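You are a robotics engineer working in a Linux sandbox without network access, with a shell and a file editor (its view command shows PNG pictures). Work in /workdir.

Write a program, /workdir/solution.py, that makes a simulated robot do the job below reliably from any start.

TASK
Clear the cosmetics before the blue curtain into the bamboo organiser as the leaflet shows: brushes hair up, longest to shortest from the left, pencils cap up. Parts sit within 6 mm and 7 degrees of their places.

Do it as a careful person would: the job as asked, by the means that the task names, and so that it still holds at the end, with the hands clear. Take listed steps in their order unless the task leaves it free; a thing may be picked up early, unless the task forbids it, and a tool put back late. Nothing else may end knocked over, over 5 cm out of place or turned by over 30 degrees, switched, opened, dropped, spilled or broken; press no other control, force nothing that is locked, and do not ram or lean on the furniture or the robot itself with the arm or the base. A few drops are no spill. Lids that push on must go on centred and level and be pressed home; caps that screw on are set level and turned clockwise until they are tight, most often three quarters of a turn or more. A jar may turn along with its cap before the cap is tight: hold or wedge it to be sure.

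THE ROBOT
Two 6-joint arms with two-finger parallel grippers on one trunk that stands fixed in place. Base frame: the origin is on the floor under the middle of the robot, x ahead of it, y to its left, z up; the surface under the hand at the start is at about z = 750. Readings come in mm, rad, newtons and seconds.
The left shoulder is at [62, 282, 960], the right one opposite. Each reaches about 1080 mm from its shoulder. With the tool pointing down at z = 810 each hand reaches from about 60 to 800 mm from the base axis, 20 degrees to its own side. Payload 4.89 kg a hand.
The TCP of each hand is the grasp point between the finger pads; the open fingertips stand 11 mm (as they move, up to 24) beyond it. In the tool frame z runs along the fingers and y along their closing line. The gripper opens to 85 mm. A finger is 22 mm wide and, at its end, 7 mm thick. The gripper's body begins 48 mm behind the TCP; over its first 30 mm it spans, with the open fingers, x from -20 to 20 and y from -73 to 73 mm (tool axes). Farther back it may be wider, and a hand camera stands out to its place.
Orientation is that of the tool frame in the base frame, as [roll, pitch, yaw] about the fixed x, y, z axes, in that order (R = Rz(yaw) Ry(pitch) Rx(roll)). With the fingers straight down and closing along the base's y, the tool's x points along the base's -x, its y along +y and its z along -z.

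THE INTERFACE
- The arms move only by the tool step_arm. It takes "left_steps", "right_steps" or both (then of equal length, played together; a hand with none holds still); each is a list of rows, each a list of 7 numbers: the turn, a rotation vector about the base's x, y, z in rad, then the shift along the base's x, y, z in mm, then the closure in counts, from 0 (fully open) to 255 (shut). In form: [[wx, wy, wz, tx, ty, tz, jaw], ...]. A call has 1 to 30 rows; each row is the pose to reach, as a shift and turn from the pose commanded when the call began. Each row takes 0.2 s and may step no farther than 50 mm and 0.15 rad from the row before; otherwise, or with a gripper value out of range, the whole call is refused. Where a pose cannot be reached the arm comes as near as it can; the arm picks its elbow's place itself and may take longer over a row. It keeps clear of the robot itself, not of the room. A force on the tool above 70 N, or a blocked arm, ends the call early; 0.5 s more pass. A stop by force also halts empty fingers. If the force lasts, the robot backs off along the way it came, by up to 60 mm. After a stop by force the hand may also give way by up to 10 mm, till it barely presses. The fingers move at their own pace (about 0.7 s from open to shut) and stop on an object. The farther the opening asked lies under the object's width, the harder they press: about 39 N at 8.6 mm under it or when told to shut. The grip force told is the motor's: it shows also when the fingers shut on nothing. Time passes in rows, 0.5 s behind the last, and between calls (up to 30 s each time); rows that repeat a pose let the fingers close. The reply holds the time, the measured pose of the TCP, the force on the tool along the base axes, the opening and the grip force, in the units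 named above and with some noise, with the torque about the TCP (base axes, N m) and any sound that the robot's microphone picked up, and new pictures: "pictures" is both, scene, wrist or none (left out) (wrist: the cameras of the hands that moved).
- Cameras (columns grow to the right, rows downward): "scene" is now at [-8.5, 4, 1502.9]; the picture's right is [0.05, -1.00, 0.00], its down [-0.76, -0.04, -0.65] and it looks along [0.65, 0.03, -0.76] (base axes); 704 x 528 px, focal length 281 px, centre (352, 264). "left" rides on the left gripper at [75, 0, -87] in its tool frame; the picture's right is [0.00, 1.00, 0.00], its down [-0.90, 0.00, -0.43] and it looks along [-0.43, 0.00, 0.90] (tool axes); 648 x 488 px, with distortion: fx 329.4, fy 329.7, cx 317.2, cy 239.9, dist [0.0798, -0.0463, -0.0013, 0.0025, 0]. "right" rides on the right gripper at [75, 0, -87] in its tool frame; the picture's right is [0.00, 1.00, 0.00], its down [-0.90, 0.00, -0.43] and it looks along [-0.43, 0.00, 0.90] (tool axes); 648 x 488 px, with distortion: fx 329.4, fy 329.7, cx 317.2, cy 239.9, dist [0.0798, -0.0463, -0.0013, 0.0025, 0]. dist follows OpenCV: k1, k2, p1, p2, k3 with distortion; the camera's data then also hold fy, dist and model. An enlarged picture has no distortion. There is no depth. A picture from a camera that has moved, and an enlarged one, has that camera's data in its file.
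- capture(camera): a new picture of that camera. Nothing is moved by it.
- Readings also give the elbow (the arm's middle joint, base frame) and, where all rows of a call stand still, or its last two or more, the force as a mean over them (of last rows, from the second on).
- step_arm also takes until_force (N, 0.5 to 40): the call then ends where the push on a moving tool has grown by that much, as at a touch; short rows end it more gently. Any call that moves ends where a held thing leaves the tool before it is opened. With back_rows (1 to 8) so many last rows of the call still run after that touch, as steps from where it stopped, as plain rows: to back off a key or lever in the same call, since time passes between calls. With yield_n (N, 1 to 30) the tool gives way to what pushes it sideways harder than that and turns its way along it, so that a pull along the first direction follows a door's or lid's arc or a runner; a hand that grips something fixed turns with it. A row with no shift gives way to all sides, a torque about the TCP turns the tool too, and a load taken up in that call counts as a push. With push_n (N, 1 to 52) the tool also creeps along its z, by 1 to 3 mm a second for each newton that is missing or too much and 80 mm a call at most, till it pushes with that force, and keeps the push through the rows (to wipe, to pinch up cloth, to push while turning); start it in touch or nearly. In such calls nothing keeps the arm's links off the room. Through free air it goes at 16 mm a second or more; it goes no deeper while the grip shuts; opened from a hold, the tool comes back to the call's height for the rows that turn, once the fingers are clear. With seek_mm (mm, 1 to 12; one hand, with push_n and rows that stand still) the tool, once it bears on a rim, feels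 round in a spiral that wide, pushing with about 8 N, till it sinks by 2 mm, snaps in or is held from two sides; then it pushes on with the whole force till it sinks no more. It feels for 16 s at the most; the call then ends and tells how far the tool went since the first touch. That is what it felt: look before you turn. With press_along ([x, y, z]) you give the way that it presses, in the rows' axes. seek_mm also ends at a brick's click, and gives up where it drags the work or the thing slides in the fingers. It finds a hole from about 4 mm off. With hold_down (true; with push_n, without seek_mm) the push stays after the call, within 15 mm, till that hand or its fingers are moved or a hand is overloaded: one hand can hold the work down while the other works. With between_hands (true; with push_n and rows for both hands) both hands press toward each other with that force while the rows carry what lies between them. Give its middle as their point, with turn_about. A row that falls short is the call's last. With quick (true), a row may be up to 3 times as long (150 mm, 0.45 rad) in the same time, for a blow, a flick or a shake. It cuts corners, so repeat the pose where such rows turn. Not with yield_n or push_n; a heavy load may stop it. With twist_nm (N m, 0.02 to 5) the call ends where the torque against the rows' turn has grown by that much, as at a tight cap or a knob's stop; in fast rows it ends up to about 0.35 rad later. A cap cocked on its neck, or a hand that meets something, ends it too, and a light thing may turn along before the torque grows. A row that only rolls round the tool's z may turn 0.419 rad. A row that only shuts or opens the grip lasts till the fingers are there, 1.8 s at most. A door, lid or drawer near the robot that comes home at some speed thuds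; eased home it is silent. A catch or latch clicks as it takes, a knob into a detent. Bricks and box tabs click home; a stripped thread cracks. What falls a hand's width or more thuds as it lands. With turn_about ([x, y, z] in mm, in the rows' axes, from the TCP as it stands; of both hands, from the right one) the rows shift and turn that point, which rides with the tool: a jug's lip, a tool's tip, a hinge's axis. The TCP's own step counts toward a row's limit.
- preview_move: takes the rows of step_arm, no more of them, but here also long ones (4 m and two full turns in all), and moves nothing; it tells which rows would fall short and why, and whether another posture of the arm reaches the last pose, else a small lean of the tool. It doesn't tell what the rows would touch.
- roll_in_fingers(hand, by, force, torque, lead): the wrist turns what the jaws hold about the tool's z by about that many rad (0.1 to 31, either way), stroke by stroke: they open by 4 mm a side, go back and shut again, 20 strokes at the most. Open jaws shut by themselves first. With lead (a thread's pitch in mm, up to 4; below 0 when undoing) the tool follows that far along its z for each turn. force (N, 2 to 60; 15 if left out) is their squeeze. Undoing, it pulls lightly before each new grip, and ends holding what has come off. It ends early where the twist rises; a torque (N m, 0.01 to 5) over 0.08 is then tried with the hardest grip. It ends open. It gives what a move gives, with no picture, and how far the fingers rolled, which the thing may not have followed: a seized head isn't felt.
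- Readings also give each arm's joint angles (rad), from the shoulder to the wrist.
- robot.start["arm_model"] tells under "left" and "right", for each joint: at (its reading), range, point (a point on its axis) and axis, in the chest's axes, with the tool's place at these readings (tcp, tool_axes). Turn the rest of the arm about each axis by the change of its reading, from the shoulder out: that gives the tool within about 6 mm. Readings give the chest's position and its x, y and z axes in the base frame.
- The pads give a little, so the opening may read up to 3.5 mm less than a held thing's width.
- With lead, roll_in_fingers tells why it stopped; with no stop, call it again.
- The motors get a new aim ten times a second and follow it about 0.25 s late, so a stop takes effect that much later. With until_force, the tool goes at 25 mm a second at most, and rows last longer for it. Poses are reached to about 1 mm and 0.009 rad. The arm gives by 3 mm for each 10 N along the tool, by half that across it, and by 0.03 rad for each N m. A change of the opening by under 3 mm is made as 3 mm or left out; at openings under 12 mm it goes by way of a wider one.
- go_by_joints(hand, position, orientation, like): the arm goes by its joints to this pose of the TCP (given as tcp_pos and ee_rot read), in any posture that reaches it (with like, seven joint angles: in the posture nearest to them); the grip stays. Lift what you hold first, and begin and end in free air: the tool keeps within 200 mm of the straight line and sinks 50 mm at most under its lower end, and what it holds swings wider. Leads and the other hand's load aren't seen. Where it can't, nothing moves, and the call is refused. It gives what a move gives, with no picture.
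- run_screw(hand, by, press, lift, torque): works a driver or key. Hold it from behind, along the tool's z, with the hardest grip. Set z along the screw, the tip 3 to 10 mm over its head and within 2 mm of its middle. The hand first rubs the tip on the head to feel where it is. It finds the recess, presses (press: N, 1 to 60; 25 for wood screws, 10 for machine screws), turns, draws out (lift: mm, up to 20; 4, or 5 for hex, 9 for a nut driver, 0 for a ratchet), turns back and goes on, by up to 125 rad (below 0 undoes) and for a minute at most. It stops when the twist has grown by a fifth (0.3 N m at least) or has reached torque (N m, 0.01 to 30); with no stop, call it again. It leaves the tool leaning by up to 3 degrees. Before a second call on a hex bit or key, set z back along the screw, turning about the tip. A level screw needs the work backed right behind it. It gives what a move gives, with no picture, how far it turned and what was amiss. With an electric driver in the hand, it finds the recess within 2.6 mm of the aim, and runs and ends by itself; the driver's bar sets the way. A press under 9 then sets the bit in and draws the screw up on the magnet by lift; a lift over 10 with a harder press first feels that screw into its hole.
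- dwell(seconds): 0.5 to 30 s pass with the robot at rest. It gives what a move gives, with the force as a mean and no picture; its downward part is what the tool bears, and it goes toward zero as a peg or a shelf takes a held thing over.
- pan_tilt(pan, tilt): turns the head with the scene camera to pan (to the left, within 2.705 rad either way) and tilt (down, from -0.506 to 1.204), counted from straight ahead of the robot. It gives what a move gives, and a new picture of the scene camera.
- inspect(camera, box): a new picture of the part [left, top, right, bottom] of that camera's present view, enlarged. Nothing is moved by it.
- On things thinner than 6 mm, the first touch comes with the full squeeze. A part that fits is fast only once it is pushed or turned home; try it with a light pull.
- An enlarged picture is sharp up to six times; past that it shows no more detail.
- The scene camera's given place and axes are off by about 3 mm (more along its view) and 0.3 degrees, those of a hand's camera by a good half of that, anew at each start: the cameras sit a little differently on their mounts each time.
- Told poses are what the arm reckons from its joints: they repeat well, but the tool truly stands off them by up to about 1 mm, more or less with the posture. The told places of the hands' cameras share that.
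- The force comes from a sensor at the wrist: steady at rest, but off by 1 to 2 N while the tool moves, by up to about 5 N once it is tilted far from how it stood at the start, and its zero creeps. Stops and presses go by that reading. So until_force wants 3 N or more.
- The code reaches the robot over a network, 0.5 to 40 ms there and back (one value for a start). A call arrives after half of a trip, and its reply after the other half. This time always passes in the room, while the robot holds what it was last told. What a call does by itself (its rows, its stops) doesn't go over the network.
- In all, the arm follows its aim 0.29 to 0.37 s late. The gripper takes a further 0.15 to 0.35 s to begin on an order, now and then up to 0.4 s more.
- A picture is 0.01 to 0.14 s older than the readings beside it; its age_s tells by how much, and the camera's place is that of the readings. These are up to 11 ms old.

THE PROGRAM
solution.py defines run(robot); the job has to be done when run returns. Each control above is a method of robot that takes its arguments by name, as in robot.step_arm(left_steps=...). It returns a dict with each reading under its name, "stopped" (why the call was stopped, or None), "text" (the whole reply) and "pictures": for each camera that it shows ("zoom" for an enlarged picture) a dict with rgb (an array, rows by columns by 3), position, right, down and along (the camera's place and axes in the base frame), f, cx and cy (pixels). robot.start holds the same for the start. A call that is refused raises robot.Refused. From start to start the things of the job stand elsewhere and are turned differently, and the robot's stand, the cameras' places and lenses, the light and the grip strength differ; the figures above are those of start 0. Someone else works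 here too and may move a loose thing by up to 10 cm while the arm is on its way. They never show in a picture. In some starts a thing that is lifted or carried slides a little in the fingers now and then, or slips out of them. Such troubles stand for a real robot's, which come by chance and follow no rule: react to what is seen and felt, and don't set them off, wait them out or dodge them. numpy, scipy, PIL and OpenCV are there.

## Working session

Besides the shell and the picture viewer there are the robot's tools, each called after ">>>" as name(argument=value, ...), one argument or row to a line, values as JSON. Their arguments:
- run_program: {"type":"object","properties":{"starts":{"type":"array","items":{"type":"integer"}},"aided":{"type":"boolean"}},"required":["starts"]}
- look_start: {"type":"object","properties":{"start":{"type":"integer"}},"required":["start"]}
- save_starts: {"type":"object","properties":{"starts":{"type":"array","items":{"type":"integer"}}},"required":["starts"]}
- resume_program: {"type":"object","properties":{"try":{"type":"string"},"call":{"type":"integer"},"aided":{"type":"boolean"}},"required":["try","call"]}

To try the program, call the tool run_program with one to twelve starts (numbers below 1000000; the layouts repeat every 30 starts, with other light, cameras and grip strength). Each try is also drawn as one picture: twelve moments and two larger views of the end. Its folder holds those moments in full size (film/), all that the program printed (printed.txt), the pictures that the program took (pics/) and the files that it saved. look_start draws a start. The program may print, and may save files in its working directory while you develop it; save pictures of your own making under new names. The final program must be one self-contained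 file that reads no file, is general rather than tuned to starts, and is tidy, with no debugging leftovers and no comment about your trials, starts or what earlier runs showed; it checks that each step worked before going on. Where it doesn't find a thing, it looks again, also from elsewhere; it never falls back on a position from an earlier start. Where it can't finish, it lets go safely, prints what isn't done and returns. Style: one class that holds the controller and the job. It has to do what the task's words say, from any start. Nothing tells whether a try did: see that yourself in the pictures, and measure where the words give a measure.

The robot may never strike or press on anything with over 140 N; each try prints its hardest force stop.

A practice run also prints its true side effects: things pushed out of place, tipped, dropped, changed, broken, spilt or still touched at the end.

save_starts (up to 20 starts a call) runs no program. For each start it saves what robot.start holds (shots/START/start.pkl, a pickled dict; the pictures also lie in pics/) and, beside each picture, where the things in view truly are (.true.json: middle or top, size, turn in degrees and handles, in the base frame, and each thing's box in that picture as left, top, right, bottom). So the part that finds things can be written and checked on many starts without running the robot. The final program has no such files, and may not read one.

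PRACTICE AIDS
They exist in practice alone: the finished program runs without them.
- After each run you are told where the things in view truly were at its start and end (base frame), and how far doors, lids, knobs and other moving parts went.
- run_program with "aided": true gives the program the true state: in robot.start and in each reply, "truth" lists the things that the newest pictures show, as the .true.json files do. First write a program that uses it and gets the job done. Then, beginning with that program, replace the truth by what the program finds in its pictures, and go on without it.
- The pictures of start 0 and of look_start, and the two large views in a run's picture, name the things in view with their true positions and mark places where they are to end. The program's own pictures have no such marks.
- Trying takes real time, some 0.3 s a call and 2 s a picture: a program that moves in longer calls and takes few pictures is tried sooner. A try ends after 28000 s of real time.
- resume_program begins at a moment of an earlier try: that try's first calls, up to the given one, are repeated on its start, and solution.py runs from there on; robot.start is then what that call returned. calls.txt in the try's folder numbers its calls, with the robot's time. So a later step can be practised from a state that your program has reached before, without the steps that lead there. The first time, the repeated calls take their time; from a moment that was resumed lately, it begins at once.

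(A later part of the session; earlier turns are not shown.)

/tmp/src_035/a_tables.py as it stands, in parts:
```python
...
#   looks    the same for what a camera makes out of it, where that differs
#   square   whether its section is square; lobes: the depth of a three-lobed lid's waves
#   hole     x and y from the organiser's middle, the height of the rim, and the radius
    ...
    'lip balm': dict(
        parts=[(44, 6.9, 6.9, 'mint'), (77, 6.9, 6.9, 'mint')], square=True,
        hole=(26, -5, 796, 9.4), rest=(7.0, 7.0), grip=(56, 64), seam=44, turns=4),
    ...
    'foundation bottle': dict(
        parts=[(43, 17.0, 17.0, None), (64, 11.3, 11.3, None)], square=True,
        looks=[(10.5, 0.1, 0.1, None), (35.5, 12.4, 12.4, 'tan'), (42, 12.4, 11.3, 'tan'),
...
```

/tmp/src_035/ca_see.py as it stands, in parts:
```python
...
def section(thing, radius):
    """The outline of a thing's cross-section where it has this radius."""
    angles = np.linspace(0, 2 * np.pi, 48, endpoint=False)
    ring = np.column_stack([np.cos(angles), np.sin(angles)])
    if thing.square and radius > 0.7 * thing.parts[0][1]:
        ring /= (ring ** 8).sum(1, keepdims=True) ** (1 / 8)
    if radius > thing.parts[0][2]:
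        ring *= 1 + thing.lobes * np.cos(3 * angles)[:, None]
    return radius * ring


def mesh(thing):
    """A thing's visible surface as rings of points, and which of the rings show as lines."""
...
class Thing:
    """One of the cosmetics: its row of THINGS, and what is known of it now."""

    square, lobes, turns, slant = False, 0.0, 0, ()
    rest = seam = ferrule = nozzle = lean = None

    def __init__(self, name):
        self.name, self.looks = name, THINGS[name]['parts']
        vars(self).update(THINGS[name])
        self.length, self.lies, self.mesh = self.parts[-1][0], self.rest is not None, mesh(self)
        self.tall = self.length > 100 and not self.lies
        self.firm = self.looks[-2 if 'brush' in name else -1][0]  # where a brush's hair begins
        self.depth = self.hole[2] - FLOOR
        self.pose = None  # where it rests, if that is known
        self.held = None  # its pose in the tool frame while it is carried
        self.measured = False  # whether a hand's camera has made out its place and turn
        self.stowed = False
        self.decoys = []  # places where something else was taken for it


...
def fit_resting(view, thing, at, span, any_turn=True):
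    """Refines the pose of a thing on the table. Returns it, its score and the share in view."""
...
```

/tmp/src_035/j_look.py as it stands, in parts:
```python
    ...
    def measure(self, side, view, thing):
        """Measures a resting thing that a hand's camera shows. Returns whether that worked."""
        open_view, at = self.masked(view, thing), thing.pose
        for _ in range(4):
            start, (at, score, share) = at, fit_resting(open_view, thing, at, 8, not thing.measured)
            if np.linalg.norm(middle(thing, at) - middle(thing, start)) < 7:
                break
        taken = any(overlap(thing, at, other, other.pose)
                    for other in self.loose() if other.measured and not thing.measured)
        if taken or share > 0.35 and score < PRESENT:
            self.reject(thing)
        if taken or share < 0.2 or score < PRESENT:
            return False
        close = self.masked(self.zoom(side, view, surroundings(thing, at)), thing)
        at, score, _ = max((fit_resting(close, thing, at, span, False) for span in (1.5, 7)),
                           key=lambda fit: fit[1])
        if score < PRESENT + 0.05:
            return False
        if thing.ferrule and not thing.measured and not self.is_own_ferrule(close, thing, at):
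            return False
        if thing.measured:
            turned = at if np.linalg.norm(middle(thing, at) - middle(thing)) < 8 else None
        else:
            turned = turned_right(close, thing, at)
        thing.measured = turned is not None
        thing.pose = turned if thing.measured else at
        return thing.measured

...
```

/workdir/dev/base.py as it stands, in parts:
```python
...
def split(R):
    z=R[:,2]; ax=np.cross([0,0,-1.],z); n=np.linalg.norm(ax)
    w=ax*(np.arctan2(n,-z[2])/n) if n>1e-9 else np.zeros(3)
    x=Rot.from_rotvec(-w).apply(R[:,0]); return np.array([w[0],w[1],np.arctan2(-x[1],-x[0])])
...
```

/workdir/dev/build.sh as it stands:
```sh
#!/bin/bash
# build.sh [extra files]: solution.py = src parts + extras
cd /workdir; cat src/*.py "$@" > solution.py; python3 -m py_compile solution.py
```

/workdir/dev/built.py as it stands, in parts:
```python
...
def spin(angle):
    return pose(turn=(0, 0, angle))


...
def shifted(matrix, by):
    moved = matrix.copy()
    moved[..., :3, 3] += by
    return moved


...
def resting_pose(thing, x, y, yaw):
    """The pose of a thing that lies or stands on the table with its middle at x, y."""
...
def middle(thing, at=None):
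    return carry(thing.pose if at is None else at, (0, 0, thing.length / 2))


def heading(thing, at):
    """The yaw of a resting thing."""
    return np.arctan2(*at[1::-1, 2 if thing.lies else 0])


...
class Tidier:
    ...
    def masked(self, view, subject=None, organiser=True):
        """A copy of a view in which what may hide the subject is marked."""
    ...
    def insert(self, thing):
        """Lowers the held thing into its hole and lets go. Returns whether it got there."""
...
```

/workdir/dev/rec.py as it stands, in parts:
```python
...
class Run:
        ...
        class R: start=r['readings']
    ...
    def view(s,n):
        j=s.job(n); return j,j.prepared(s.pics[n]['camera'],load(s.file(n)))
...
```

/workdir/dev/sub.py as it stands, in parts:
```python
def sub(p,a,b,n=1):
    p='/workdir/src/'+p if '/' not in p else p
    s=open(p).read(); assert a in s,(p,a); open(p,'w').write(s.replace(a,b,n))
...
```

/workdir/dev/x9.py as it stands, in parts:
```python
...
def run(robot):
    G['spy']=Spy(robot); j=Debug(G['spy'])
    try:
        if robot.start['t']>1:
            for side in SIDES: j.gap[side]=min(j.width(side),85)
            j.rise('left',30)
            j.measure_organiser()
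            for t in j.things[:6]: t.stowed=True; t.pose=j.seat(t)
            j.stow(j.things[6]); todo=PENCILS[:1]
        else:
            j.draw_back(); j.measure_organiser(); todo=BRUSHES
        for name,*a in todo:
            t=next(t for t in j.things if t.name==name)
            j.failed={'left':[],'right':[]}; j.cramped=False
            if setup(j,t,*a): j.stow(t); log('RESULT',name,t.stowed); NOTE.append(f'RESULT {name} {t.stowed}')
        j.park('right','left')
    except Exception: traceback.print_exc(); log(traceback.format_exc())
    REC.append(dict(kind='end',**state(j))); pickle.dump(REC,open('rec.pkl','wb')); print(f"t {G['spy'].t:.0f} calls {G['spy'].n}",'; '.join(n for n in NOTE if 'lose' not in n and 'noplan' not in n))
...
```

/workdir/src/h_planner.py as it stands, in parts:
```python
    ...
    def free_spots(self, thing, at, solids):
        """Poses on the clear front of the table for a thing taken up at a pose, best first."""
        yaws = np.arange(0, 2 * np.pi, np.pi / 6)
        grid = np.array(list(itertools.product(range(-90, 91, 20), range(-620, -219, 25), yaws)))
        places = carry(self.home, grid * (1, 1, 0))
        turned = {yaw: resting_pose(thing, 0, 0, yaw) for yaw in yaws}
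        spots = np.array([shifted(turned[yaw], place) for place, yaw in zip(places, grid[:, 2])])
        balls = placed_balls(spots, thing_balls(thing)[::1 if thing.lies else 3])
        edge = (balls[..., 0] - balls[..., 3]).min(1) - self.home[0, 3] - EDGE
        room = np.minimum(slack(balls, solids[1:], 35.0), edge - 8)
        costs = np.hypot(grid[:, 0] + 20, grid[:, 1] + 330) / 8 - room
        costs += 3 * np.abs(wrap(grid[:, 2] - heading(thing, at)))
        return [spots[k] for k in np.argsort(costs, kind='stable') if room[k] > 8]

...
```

```bash
cd /workdir; export OMP_NUM_THREADS=1 OPENBLAS_NUM_THREADS=1; sed -n '/^def reversed_pose/,/^def /p' src/ca_see.py; cat > dev/m13.py <<'E'
from rec import *
import lib, sys
def fix(R,off):
    rows=[l.split() for l in open(R.dir+'/calls.txt') if l.split()[0].isdigit()]
    calls=[int(r[0]) for r in rows if r[3] in ('capture','inspect','pan_tilt') and int(r[0])>off]
    fs=sorted(glob.glob(R.dir+'/pics/*.png'),key=lambda f:int(os.path.basename(f).split('_')[0]))[-len(calls):]
    R.files=dict(zip([c-off for c in calls],fs))
def sec(p):
    def section(thing, radius):
        angles = np.linspace(0, 2 * np.pi, 48, endpoint=False)
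        ring = np.column_stack([np.cos(angles), np.sin(angles)])
        return radius*ring/(ring ** p).sum(1, keepdims=True) ** (1 / p)
    return section
g=mesh.__globals__; old=g['section']; M={}
for p in (8,6,4):
    g['section']=sec(p); M[p]=mesh(Thing('lip balm'))
g['section']=old
runs=[('044_start251',324),('038_start251',324),('037_start251',324)]+[(d,0) for d in sorted(glob.glob('/workdir/runs/031_*'))+sorted(glob.glob('/workdir/runs/043_*'))+sorted(glob.glob('/workdir/runs/030_*'))[:8]]
for name,off in runs:
    try: R=Run(name)
    except Exception as e: continue
    if off: fix(R,off)
    for r in R.rec:
        if r.get('name')=='lip balm' and r['kind']=='fit_resting' and r['args'][1]==7:
            try: j,v=R.view(r['pic'])
            except Exception: continue
            t=j.by['lip balm']; v=j.masked(v,t); at=r['out'][0]; s=''
            for p in M:
                t.mesh=M[p]; a,b=[fit_resting(v,t,at@spin(k),2.5,False)[1] for k in (0,np.pi/4)]; s+=f' | p{p} {a:.2f} {b:.2f} {"EDGE" if b>a else "    "}'
            print(name[-13:],r['pic'],R.pics[r['pic']]['camera'],s)
E
cd dev; python3 m13.py
```

```text
def reversed_pose(thing, at):
    """A lying thing's pose, end for end."""
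    return resting_pose(thing, *middle(thing, at)[:2], heading(thing, at) + np.pi)


def candidates(view, maps, thing, grid):
044_start251 33 left  | p8 0.63 0.72 EDGE | p6 0.61 0.82 EDGE | p4 0.63 0.75 EDGE
044_start251 78 left  | p8 0.50 0.75 EDGE | p6 0.50 0.83 EDGE | p4 0.49 0.77 EDGE
044_start251 81 left  | p8 0.47 0.64 EDGE | p6 0.47 0.81 EDGE | p4 0.47 0.74 EDGE
044_start251 97 left  | p8 0.49 0.58 EDGE | p6 0.49 0.81 EDGE | p4 0.50 0.77 EDGE
038_start251 33 left  | p8 0.63 0.73 EDGE | p6 0.62 0.82 EDGE | p4 0.62 0.75 EDGE
038_start251 78 left  | p8 0.64 0.52      | p6 0.62 0.56      | p4 0.63 0.80 EDGE
038_start251 81 left  | p8 0.64 0.49      | p6 0.64 0.50      | p4 0.64 0.52     
038_start251 97 left  | p8 0.78 0.49      | p6 0.76 0.49      | p4 0.74 0.51     
038_start251 114 left  | p8 0.78 0.49      | p6 0.81 0.51      | p4 0.83 0.51     
038_start251 117 left  | p8 0.79 0.51      | p6 0.77 0.52      | p4 0.76 0.52     
037_start251 33 left  | p8 0.62 0.73 EDGE | p6 0.62 0.82 EDGE | p4 0.62 0.75 EDGE
037_start251 70 left  | p8 0.47 0.45      | p6 0.47 0.45      | p4 0.45 0.46 EDGE
037_start251 73 left  | p8 0.45 0.44      | p6 0.46 0.44      | p4 0.45 0.45 EDGE
037_start251 77 right  | p8 0.44 0.42      | p6 0.44 0.42      | p4 0.43 0.42     
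037_start251 80 right  | p8 0.43 0.43 EDGE | p6 0.42 0.42 EDGE | p4 0.43 0.44 EDGE
037_start251 89 left  | p8 0.71 0.51      | p6 0.66 0.55      | p4 0.65 0.75 EDGE
037_start251 92 left  | p8 0.65 0.50      | p6 0.65 0.50      | p4 0.65 0.52     
037_start251 108 left  | p8 0.84 0.50      | p6 0.84 0.50      | p4 0.84 0.50     
/031_start152 40 left  | p8 0.84 0.51      | p6 0.85 0.51      | p4 0.85 0.53     
/031_start152 331 left  | p8 0.82 0.47      | p6 0.83 0.49      | p4 0.83 0.49     
/031_start152 347 left  | p8 0.81 0.54      | p6 0.81 0.54      | p4 0.82 0.61     
/031_start237 37 left  | p8 0.82 0.50      | p6 0.84 0.51      | p4 0.85 0.52     
/031_start237 266 left  | p8 0.79 0.48      | p6 0.80 0.50      | p4 0.81 0.52     
/031_start237 282 left  | p8 0.77 0.45      | p6 0.76 0.46      | p4 0.77 0.44     
/031_start239 38 left  | p8 0.85 0.55      | p6 0.86 0.54      | p4 0.86 0.53     
/031_start239 341 left  | p8 0.83 0.48      | p6 0.83 0.48      | p4 0.84 0.49     
/031_start239 357 left  | p8 0.63 0.51      | p6 0.63 0.54      | p4 0.63 0.57     
/031_start240 40 left  | p8 0.83 0.51      | p6 0.84 0.49      | p4 0.83 0.55     
/031_start240 263 left  | p8 0.81 0.44      | p6 0.81 0.45      | p4 0.81 0.47     
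/031_start240 280 left  | p8 0.83 0.48      | p6 0.83 0.48      | p4 0.83 0.49     
/031_start241 35 left  | p8 0.77 0.79 EDGE | p6 0.82 0.82      | p4 0.84 0.82     
/031_start241 288 left  | p8 0.81 0.48      | p6 0.81 0.57      | p4 0.82 0.65     
/031_start241 305 left  | p8 0.82 0.52      | p6 0.83 0.54      | p4 0.84 0.52     
/031_start242 41 left  | p8 0.84 0.52      | p6 0.86 0.51      | p4 0.86 0.54     
/031_start242 375 left  | p8 0.83 0.45      | p6 0.83 0.47      | p4 0.83 0.48     
/031_start242 391 left  | p8 0.81 0.53      | p6 0.81 0.51      | p4 0.82 0.57     
s/043_start21 40 left  | p8 0.84 0.53      | p6 0.85 0.51      | p4 0.85 0.52     
s/043_start21 789 left  | p8 0.79 0.46      | p6 0.80 0.48      | p4 0.81 0.46     
s/043_start21 805 left  | p8 0.82 0.46      | p6 0.83 0.46      | p4 0.84 0.54     
ns/043_start8 40 left  | p8 0.82 0.50      | p6 0.84 0.50      | p4 0.84 0.55     
ns/043_start8 752 left  | p8 0.78 0.46      | p6 0.78 0.48      | p4 0.78 0.48     
ns/043_start8 783 left  | p8 0.81 0.78      | p6 0.81 0.78      | p4 0.81 0.79     
ns/043_start8 800 left  | p8 0.78 0.49      | p6 0.78 0.52      | p4 0.77 0.53     
ns/043_start8 819 left  | p8 0.81 0.51      | p6 0.81 0.53      | p4 0.81 0.52     
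ns/043_start8 822 left  | p8 0.75 0.49      | p6 0.77 0.48      | p4 0.79 0.47     
ns/043_start8 838 left  | p8 0.83 0.50      | p6 0.83 0.50      | p4 0.83 0.51     
```

```bash
cd /workdir; export OMP_NUM_THREADS=1 OPENBLAS_NUM_THREADS=1; python3 - <<'E'
import sys; sys.path.insert(0,'dev')
from sub import sub, between
sub('src/a_tables.py',"#   square   whether its section is square; lobes: the depth of a three-lobed lid's waves","#   square   for a square section, how sharp its corners are; lobes: the depth of a lid's waves")
sub('src/a_tables.py',"(77, 6.9, 6.9, 'mint')], square=True","(77, 6.9, 6.9, 'mint')], square=6")
sub('src/a_tables.py',"(64, 11.3, 11.3, None)], square=True","(64, 11.3, 11.3, None)], square=8")
sub('src/ca_see.py',"(ring ** 8).sum(1, keepdims=True) ** (1 / 8)","(ring ** thing.square).sum(1, keepdims=True) ** (1 / thing.square)")
sub('src/ca_see.py',"square, lobes, turns, slant = False, 0.0, 0, ()","square, lobes, turns, slant = 0, 0.0, 0, ()")
sub('src/ca_see.py',"    return resting_pose(thing, *middle(thing, at)[:2], heading(thing, at) + np.pi)\n","    return shifted(spin(np.pi) @ shifted(at, -middle(thing, at)), middle(thing, at))\n")
sub('src/h_planner.py',"        turned = {yaw: resting_pose(thing, 0, 0, yaw) for yaw in yaws}\n","        roll = spin(np.arctan2(at[2, 1], -at[2, 0]) if thing.lies else 0)\n        turned = {yaw: resting_pose(thing, 0, 0, yaw) @ roll for yaw in yaws}\n")
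sub('src/j_look.py','''        at, score, _ = max((fit_resting(close, thing, at, span, False) for span in (1.5, 7)),
                           key=lambda fit: fit[1])
''','''        rolls = (0, np.pi / 4) if thing.square and thing.lies else (0,)  # on a face or an edge
        at, score, _ = max((fit_resting(close, thing, at @ spin(roll), span, False)
                            for roll in rolls for span in (1.5, 7)), key=lambda fit: fit[1])
''')
E
grep -n "\.square" src/*.py | cut -c1-140; cp -r src /tmp/src_045; cd dev; cat m10.py | head -30; python3 m10.py | tail -40 | cut -c1-170
```

```text
src/ca_see.py:77:    if thing.square and radius > 0.7 * thing.parts[0][1]:
src/ca_see.py:78:        ring /= (ring ** thing.square).sum(1, keepdims=True) ** (1 / thing.square)
src/ca_see.py:219:        beside = 1.3 * r + 3 if thing.lies else r + 5 + 4 * thing.square
src/ca_see.py:358:    if not (thing.lobes or thing.square):
src/ca_see.py:484:    if thing.square:
src/d_body.py:107:            corner = 2.5 if thing.square and r_low == thing.parts[0][1] else r
src/e_plan.py:63:        way = heading(thing, at) if thing.square else 0.0
src/e_plan.py:64:        yaws = way + np.arange(0, 2 * np.pi, np.pi / (2 if thing.square else 18))
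src/j_look.py:179:        rolls = (0, np.pi / 4) if thing.square and thing.lies else (0,)  # on a face or an edge
src/k_handle.py:147:        return thing.square and self.width('left') > girth(thing) + 0.35
src/k_handle.py:181:                    self.square_up(thing)
from rec import *
import re
tot=0; slipruns=0
for d in sorted(glob.glob('/workdir/runs/02[2-9]_*')+glob.glob('/workdir/runs/03[16]_*')):
    try: R=Run(d)
    except Exception: continue
    tot+=1; o=np.array(truth(int(R.dir.split('start')[1])%30)['bamboo organiser']['centre'][:2])
    L=open(d+'/log.txt').read().split('\n'); any_=False
    for i,l in enumerate(L):
        if 'held thing left' in l:
            any_=True; n=int(l.split()[0]); g=[x for x in L[:i] if 'GRASP' in x and 'True' in x or 'LIFT_OUT' in x][-1]; name=re.search(r'(?:GRASP|LIFT_OUT) (.*?) True',g).group(1); ng=int(g.split()[0])
            p=np.array([float(a) for a in re.findall(r'\[([^\]]+)\]',l)[0].split()])
            x0=[R.true(k,name) for k in R.pics if k<ng and R.true(k,name)]
            x=next((R.true(k,name) for k in R.pics if k>n and R.true(k,name)),None)
            print(d[-12:],name[:14].ljust(14),'call+%d'%(n-ng),re.search(r'row \d+',l).group(0),'from',x0 and x0[-1]['centre'][:2]-o,'tcp',(p-[*o,750]).round(),'land',x and (x['centre'][:2]-o,x['yaw'],x['tilt']))
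    slipruns+=any_
print(tot,slipruns)
022_start125 eyebrow pencil call+1 row 5 from [ -28. -320.] tcp [ -62. -259.   59.] land (array([ -29., -257.]), -89.0, 90)
022_start125 eyebrow pencil call+1 row 9 from [ -29. -257.] tcp [ -56. -209.   93.] land (array([ -46., -237.]), 112.0, 90)
022_start133 eyebrow pencil call+1 row 5 from [ -28. -319.] tcp [ -62. -262.   58.] land (array([ -33., -243.]), -85.0, 90)
022_start133 lip liner      call+1 row 7 from [ -59. -379.] tcp [  10. -289.   67.] land (array([ -22., -320.]), 109.0, 90)
023_start122 powder brush   call+15 row 4 from [ -50. -343.] tcp [ 60.   9. 137.] land (array([86.,  6.]), 180.0, 9)
023_start125 powder brush   call+15 row 4 from [ -69. -321.] tcp [ 60.   7. 137.] land (array([87.,  6.]), 180.0, 9)
025_start151 lip brush      call+1 row 4 from [ -18. -620.] tcp [ -43. -569.   46.] land (array([ -22., -615.]), -117.0, 89)
025_start154 face cream jar call+1 row 6 from [ 133. -435.] tcp [ 111. -436.   97.] land (array([ 129., -437.]), -64.0, 0)
025_start154 foundation bot call+1 row 6 from [ 130. -382.] tcp [ 109. -362.   78.] land (array([ -35., -319.]), -89.0, 0)
025_start156 lip balm       call+1 row 5 from [ -60. -246.] tcp [ -28. -165.   86.] land (array([ -66., -218.]), 119.0, 90)
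025_start158 lip liner      call+1 row 6 from [   9. -375.] tcp [  30. -304.   62.] land (array([   0., -338.]), 103.0, 90)
028_start192 eyebrow pencil call+1 row 6 from [ -29. -321.] tcp [ -63. -247.   64.] land (array([ -30., -278.]), -86.0, 90)
028_start194 lip brush      call+1 row 5 from [  25. -635.] tcp [ -17. -562.   48.] land (array([ -12., -650.]), -119.0, 89)
028_start201 lip brush      call+1 row 10 from [  27. -642.] tcp [   1. -473.   55.] land (array([  50., -440.]), -117.0, 89)
028_start201 eyebrow pencil call+1 row 7 from [  51. -319.] tcp [  24. -329.  142.] land (array([ -36., -303.]), 151.0, 90)
028_start201 lip liner      call+1 row 6 from [ -62. -376.] tcp [  27. -320.   68.] land (array([ -20., -362.]), 94.0, 90)
029_start239 eyebrow pencil call+1 row 9 from [ -26. -320.] tcp [ -59. -228.   82.] land (array([ -43., -184.]), -77.0, 90)
029_start239 lip liner      call+1 row 8 from [   9. -375.] tcp [  30. -279.   71.] land (array([  -3., -310.]), 105.0, 90)
031_start239 face powder ja call+1 row 5 from [ -35. -727.] tcp [ -41. -706.   78.] land (array([ -32., -729.]), -100.0, 0)
69 13
```

```bash
cd /workdir; sed -i 's/r + 5 + 4 \* thing.square$/r + (9 if thing.square else 5)/' src/ca_see.py; sed -n 219p src/ca_see.py; sed -i 's/todo=PENCILS\[:1\]/todo=[]/' dev/x9.py; dev/build.sh dev/x3.py dev/x9.py; awk 'length>100' src/*.py
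```

```text
        beside = 1.3 * r + 3 if thing.lies else r + (9 if thing.square else 5)
```

>>> resume_program(
  try="035_start251",
  call=324,
  aided=true,
)

```text
start 251: the program ran to its end; ended at 771 s after 113 calls; force stops 0; side effects: none; picture: runs/045_start251/film.png
truly, at the start (base frame, mm): bamboo organiser middle [612.0, 315.0, 783.0], turned -90.0 degrees; face cream jar middle [768.0, -124.0, 770.0], turned -79.0 degrees; cleansing balm jar middle [759.0, -197.0, 767.0], turned -99.0 degrees; face powder jar middle [560.0, -452.0, 769.0], turned 148.0 degrees; foundation bottle middle [742.0, -68.0, 777.0], turned -84.0 degrees; toner bottle middle [690.0, -459.0, 827.0], turned 169.0 degrees; lotion pump bottle middle [781.0, -389.0, 822.0], turned -90.0 degrees; lip balm middle [615.0, -14.0, 757.0], turned 179.0 degrees; eyeliner pen middle [571.0, -157.0, 754.0], turned -59.0 degrees; eyebrow pencil middle [682.0, 112.0, 755.0], turned 58.0 degrees; lip liner middle [594.0, -55.0, 754.0], turned 180.0 degrees; powder brush middle [656.0, -154.0, 757.0], turned 119.0 degrees; eyeliner brush middle [654.0, 33.0, 753.0], turned -37.0 degrees; eyebrow brush middle [699.0, -31.0, 756.0], turned -85.0 degrees; blush brush middle [711.0, -309.0, 757.0], turned 158.0 degrees; lip brush middle [594.0, -325.0, 753.0], turned 130.0 degrees
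truly, at the end (base frame, mm): bamboo organiser middle [612.0, 315.0, 783.0], turned -90.0 degrees; face cream jar middle [768.0, -124.0, 770.0], turned -79.0 degrees; cleansing balm jar middle [759.0, -197.0, 767.0], turned -99.0 degrees; face powder jar middle [560.0, -452.0, 769.0], turned 148.0 degrees; foundation bottle middle [742.0, -68.0, 777.0], turned -84.0 degrees; toner bottle middle [690.0, -459.0, 827.0], turned 169.0 degrees; lotion pump bottle middle [781.0, -389.0, 822.0], turned -90.0 degrees; lip balm middle [638.0, 310.0, 792.0], turned 91.0 degrees; eyeliner pen middle [571.0, -157.0, 754.0], turned -59.0 degrees; eyebrow pencil middle [682.0, 112.0, 755.0], turned 58.0 degrees; lip liner middle [594.0, -55.0, 754.0], turned 180.0 degrees; powder brush middle [694.0, 320.0, 847.0], turned 180.0 degrees; eyeliner brush middle [692.0, 289.0, 842.0], turned -170.0 degrees; eyebrow brush middle [689.0, 257.0, 841.0], turned 180.0 degrees; blush brush middle [690.0, 226.0, 837.0], turned -150.0 degrees; lip brush middle [687.0, 192.0, 831.0], turned -151.0 degrees
t 771 calls 113
```

```bash
cd /workdir; awk '$1>=58' runs/045_start251/log.txt | grep -E "DRAG|PLAN|RESULT|INSERT|GRASP|balm|stop.*left the" | grep -v "(1.5" | sed 's/array//g' | cut -c1-170
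```

```text
  59  653.1 PLAN lip balm -> None 9.0s
  59  653.1 PLAN lip balm -> None 8.8s
  59  653.1 DRAGPLAN lip balm at [ -45.9 -185.1  757.2] heading 5 ('left', ([543.3, 130.7, 788.1,  95. ,  -0. ,   0. ]), ([  2.7, -27.9,   0. ])) 0.3s
  67  694.5 LOSE lip balm
  67  694.5 DRAG lip balm True w 12.8 85.3
  73  699.3 search 1 found ['lip balm'] missing []
  75  704.4    fit_resting lip balm (8, True) d [-0.  -0.9 -0.9] score 0.72 share 1.00 true-est [-3.  -1.1  0. ] tilt 90 yaw 88.0
  76  704.4    fit_resting lip balm (7, False) d [-0.   1.6 -0. ] score 0.53 share 1.00 true-est [-2.9  0.5  0. ] tilt 90 yaw 88.0
  76  704.4    fit_resting lip balm (7, False) d [ 0.2  0.2 -0.3] score 0.83 share 1.00 true-est [-3.2 -0.8  0. ] tilt 90 yaw 88.0
  76  704.4    cap_evidence lip balm -2.032
  76  704.4 PLAN lip balm -> ('lip balm', 'left', 'room 8.0 gap 24', ([575.6, 101.6, 774.9,  -1.9,   0. ,   0. ]), ([582.7,  -4.9, 757. ])) 0.2s
  78  707.6    fit_resting lip balm (8, False) d [-0.3 -0.3 -0.6] score 0.86 share 1.00 true-est [-2.6 -0.3  0. ] tilt 90 yaw 88.0
  79  707.6    fit_resting lip balm (7, False) d [0.  0.  0.5] score 0.82 share 1.00 true-est [-3.1 -0.3  0. ] tilt 90 yaw 88.0
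  79  707.6    fit_resting lip balm (7, False) d [1.5 0.  0.5] score 0.48 share 1.00 true-est [-3.2 -1.8  0. ] tilt 90 yaw 88.0
  85  719.0 GRASP lip balm True w 13.9 85.3
  92  730.8 LAY_DOWN lip balm None w 23.5 85.3
  92  730.8 PLAN lip balm -> ('lip balm', 'left', 'room 8.0 gap 24', ([615.3,  -4.9, 777.2,   0. , -28.5,   0. ]), None) 0.2s
  94  734.7    fit_resting lip balm (8, False) d [0.5 0.5 1.3] score 0.86 share 1.00 true-est [-4.1  0.2  0. ] tilt 90 yaw 90.0
  95  734.7    fit_resting lip balm (7, False) d [-0.  -0.  -0.2] score 0.82 share 1.00 true-est [-3.9  0.2  0. ] tilt 90 yaw 90.0
  95  734.7    fit_resting lip balm (7, False) d [ 1.5  0.  -0. ] score 0.50 share 1.00 true-est [-4.1 -1.3  0. ] tilt 90 yaw 90.0
 101  745.9 GRASP lip balm True w 13.6 85.3
 110  765.3    RELEASE lip balm foot [-0.6  0.5  1.4] lean [ 0.3 -0.1]
 110  765.3 INSERT lip balm True w 20.9 85.3
 112  766.8    fit_leaning lip balm  d [ 0.2  0.2 -0. ] score 0.67 share 1.00 true-est [-0.9 -0.1 -2.3] tilt 0 yaw 91.0
 112  766.8 WITHDRAW lip balm None w 20.9 85.3
```

```bash
cd /workdir; dev/build.sh; rm -rf /tmp/src_046; cp -r src /tmp/src_046; grep -c -i -E "truth|pickle|open\(" solution.py
```

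```text
0
```

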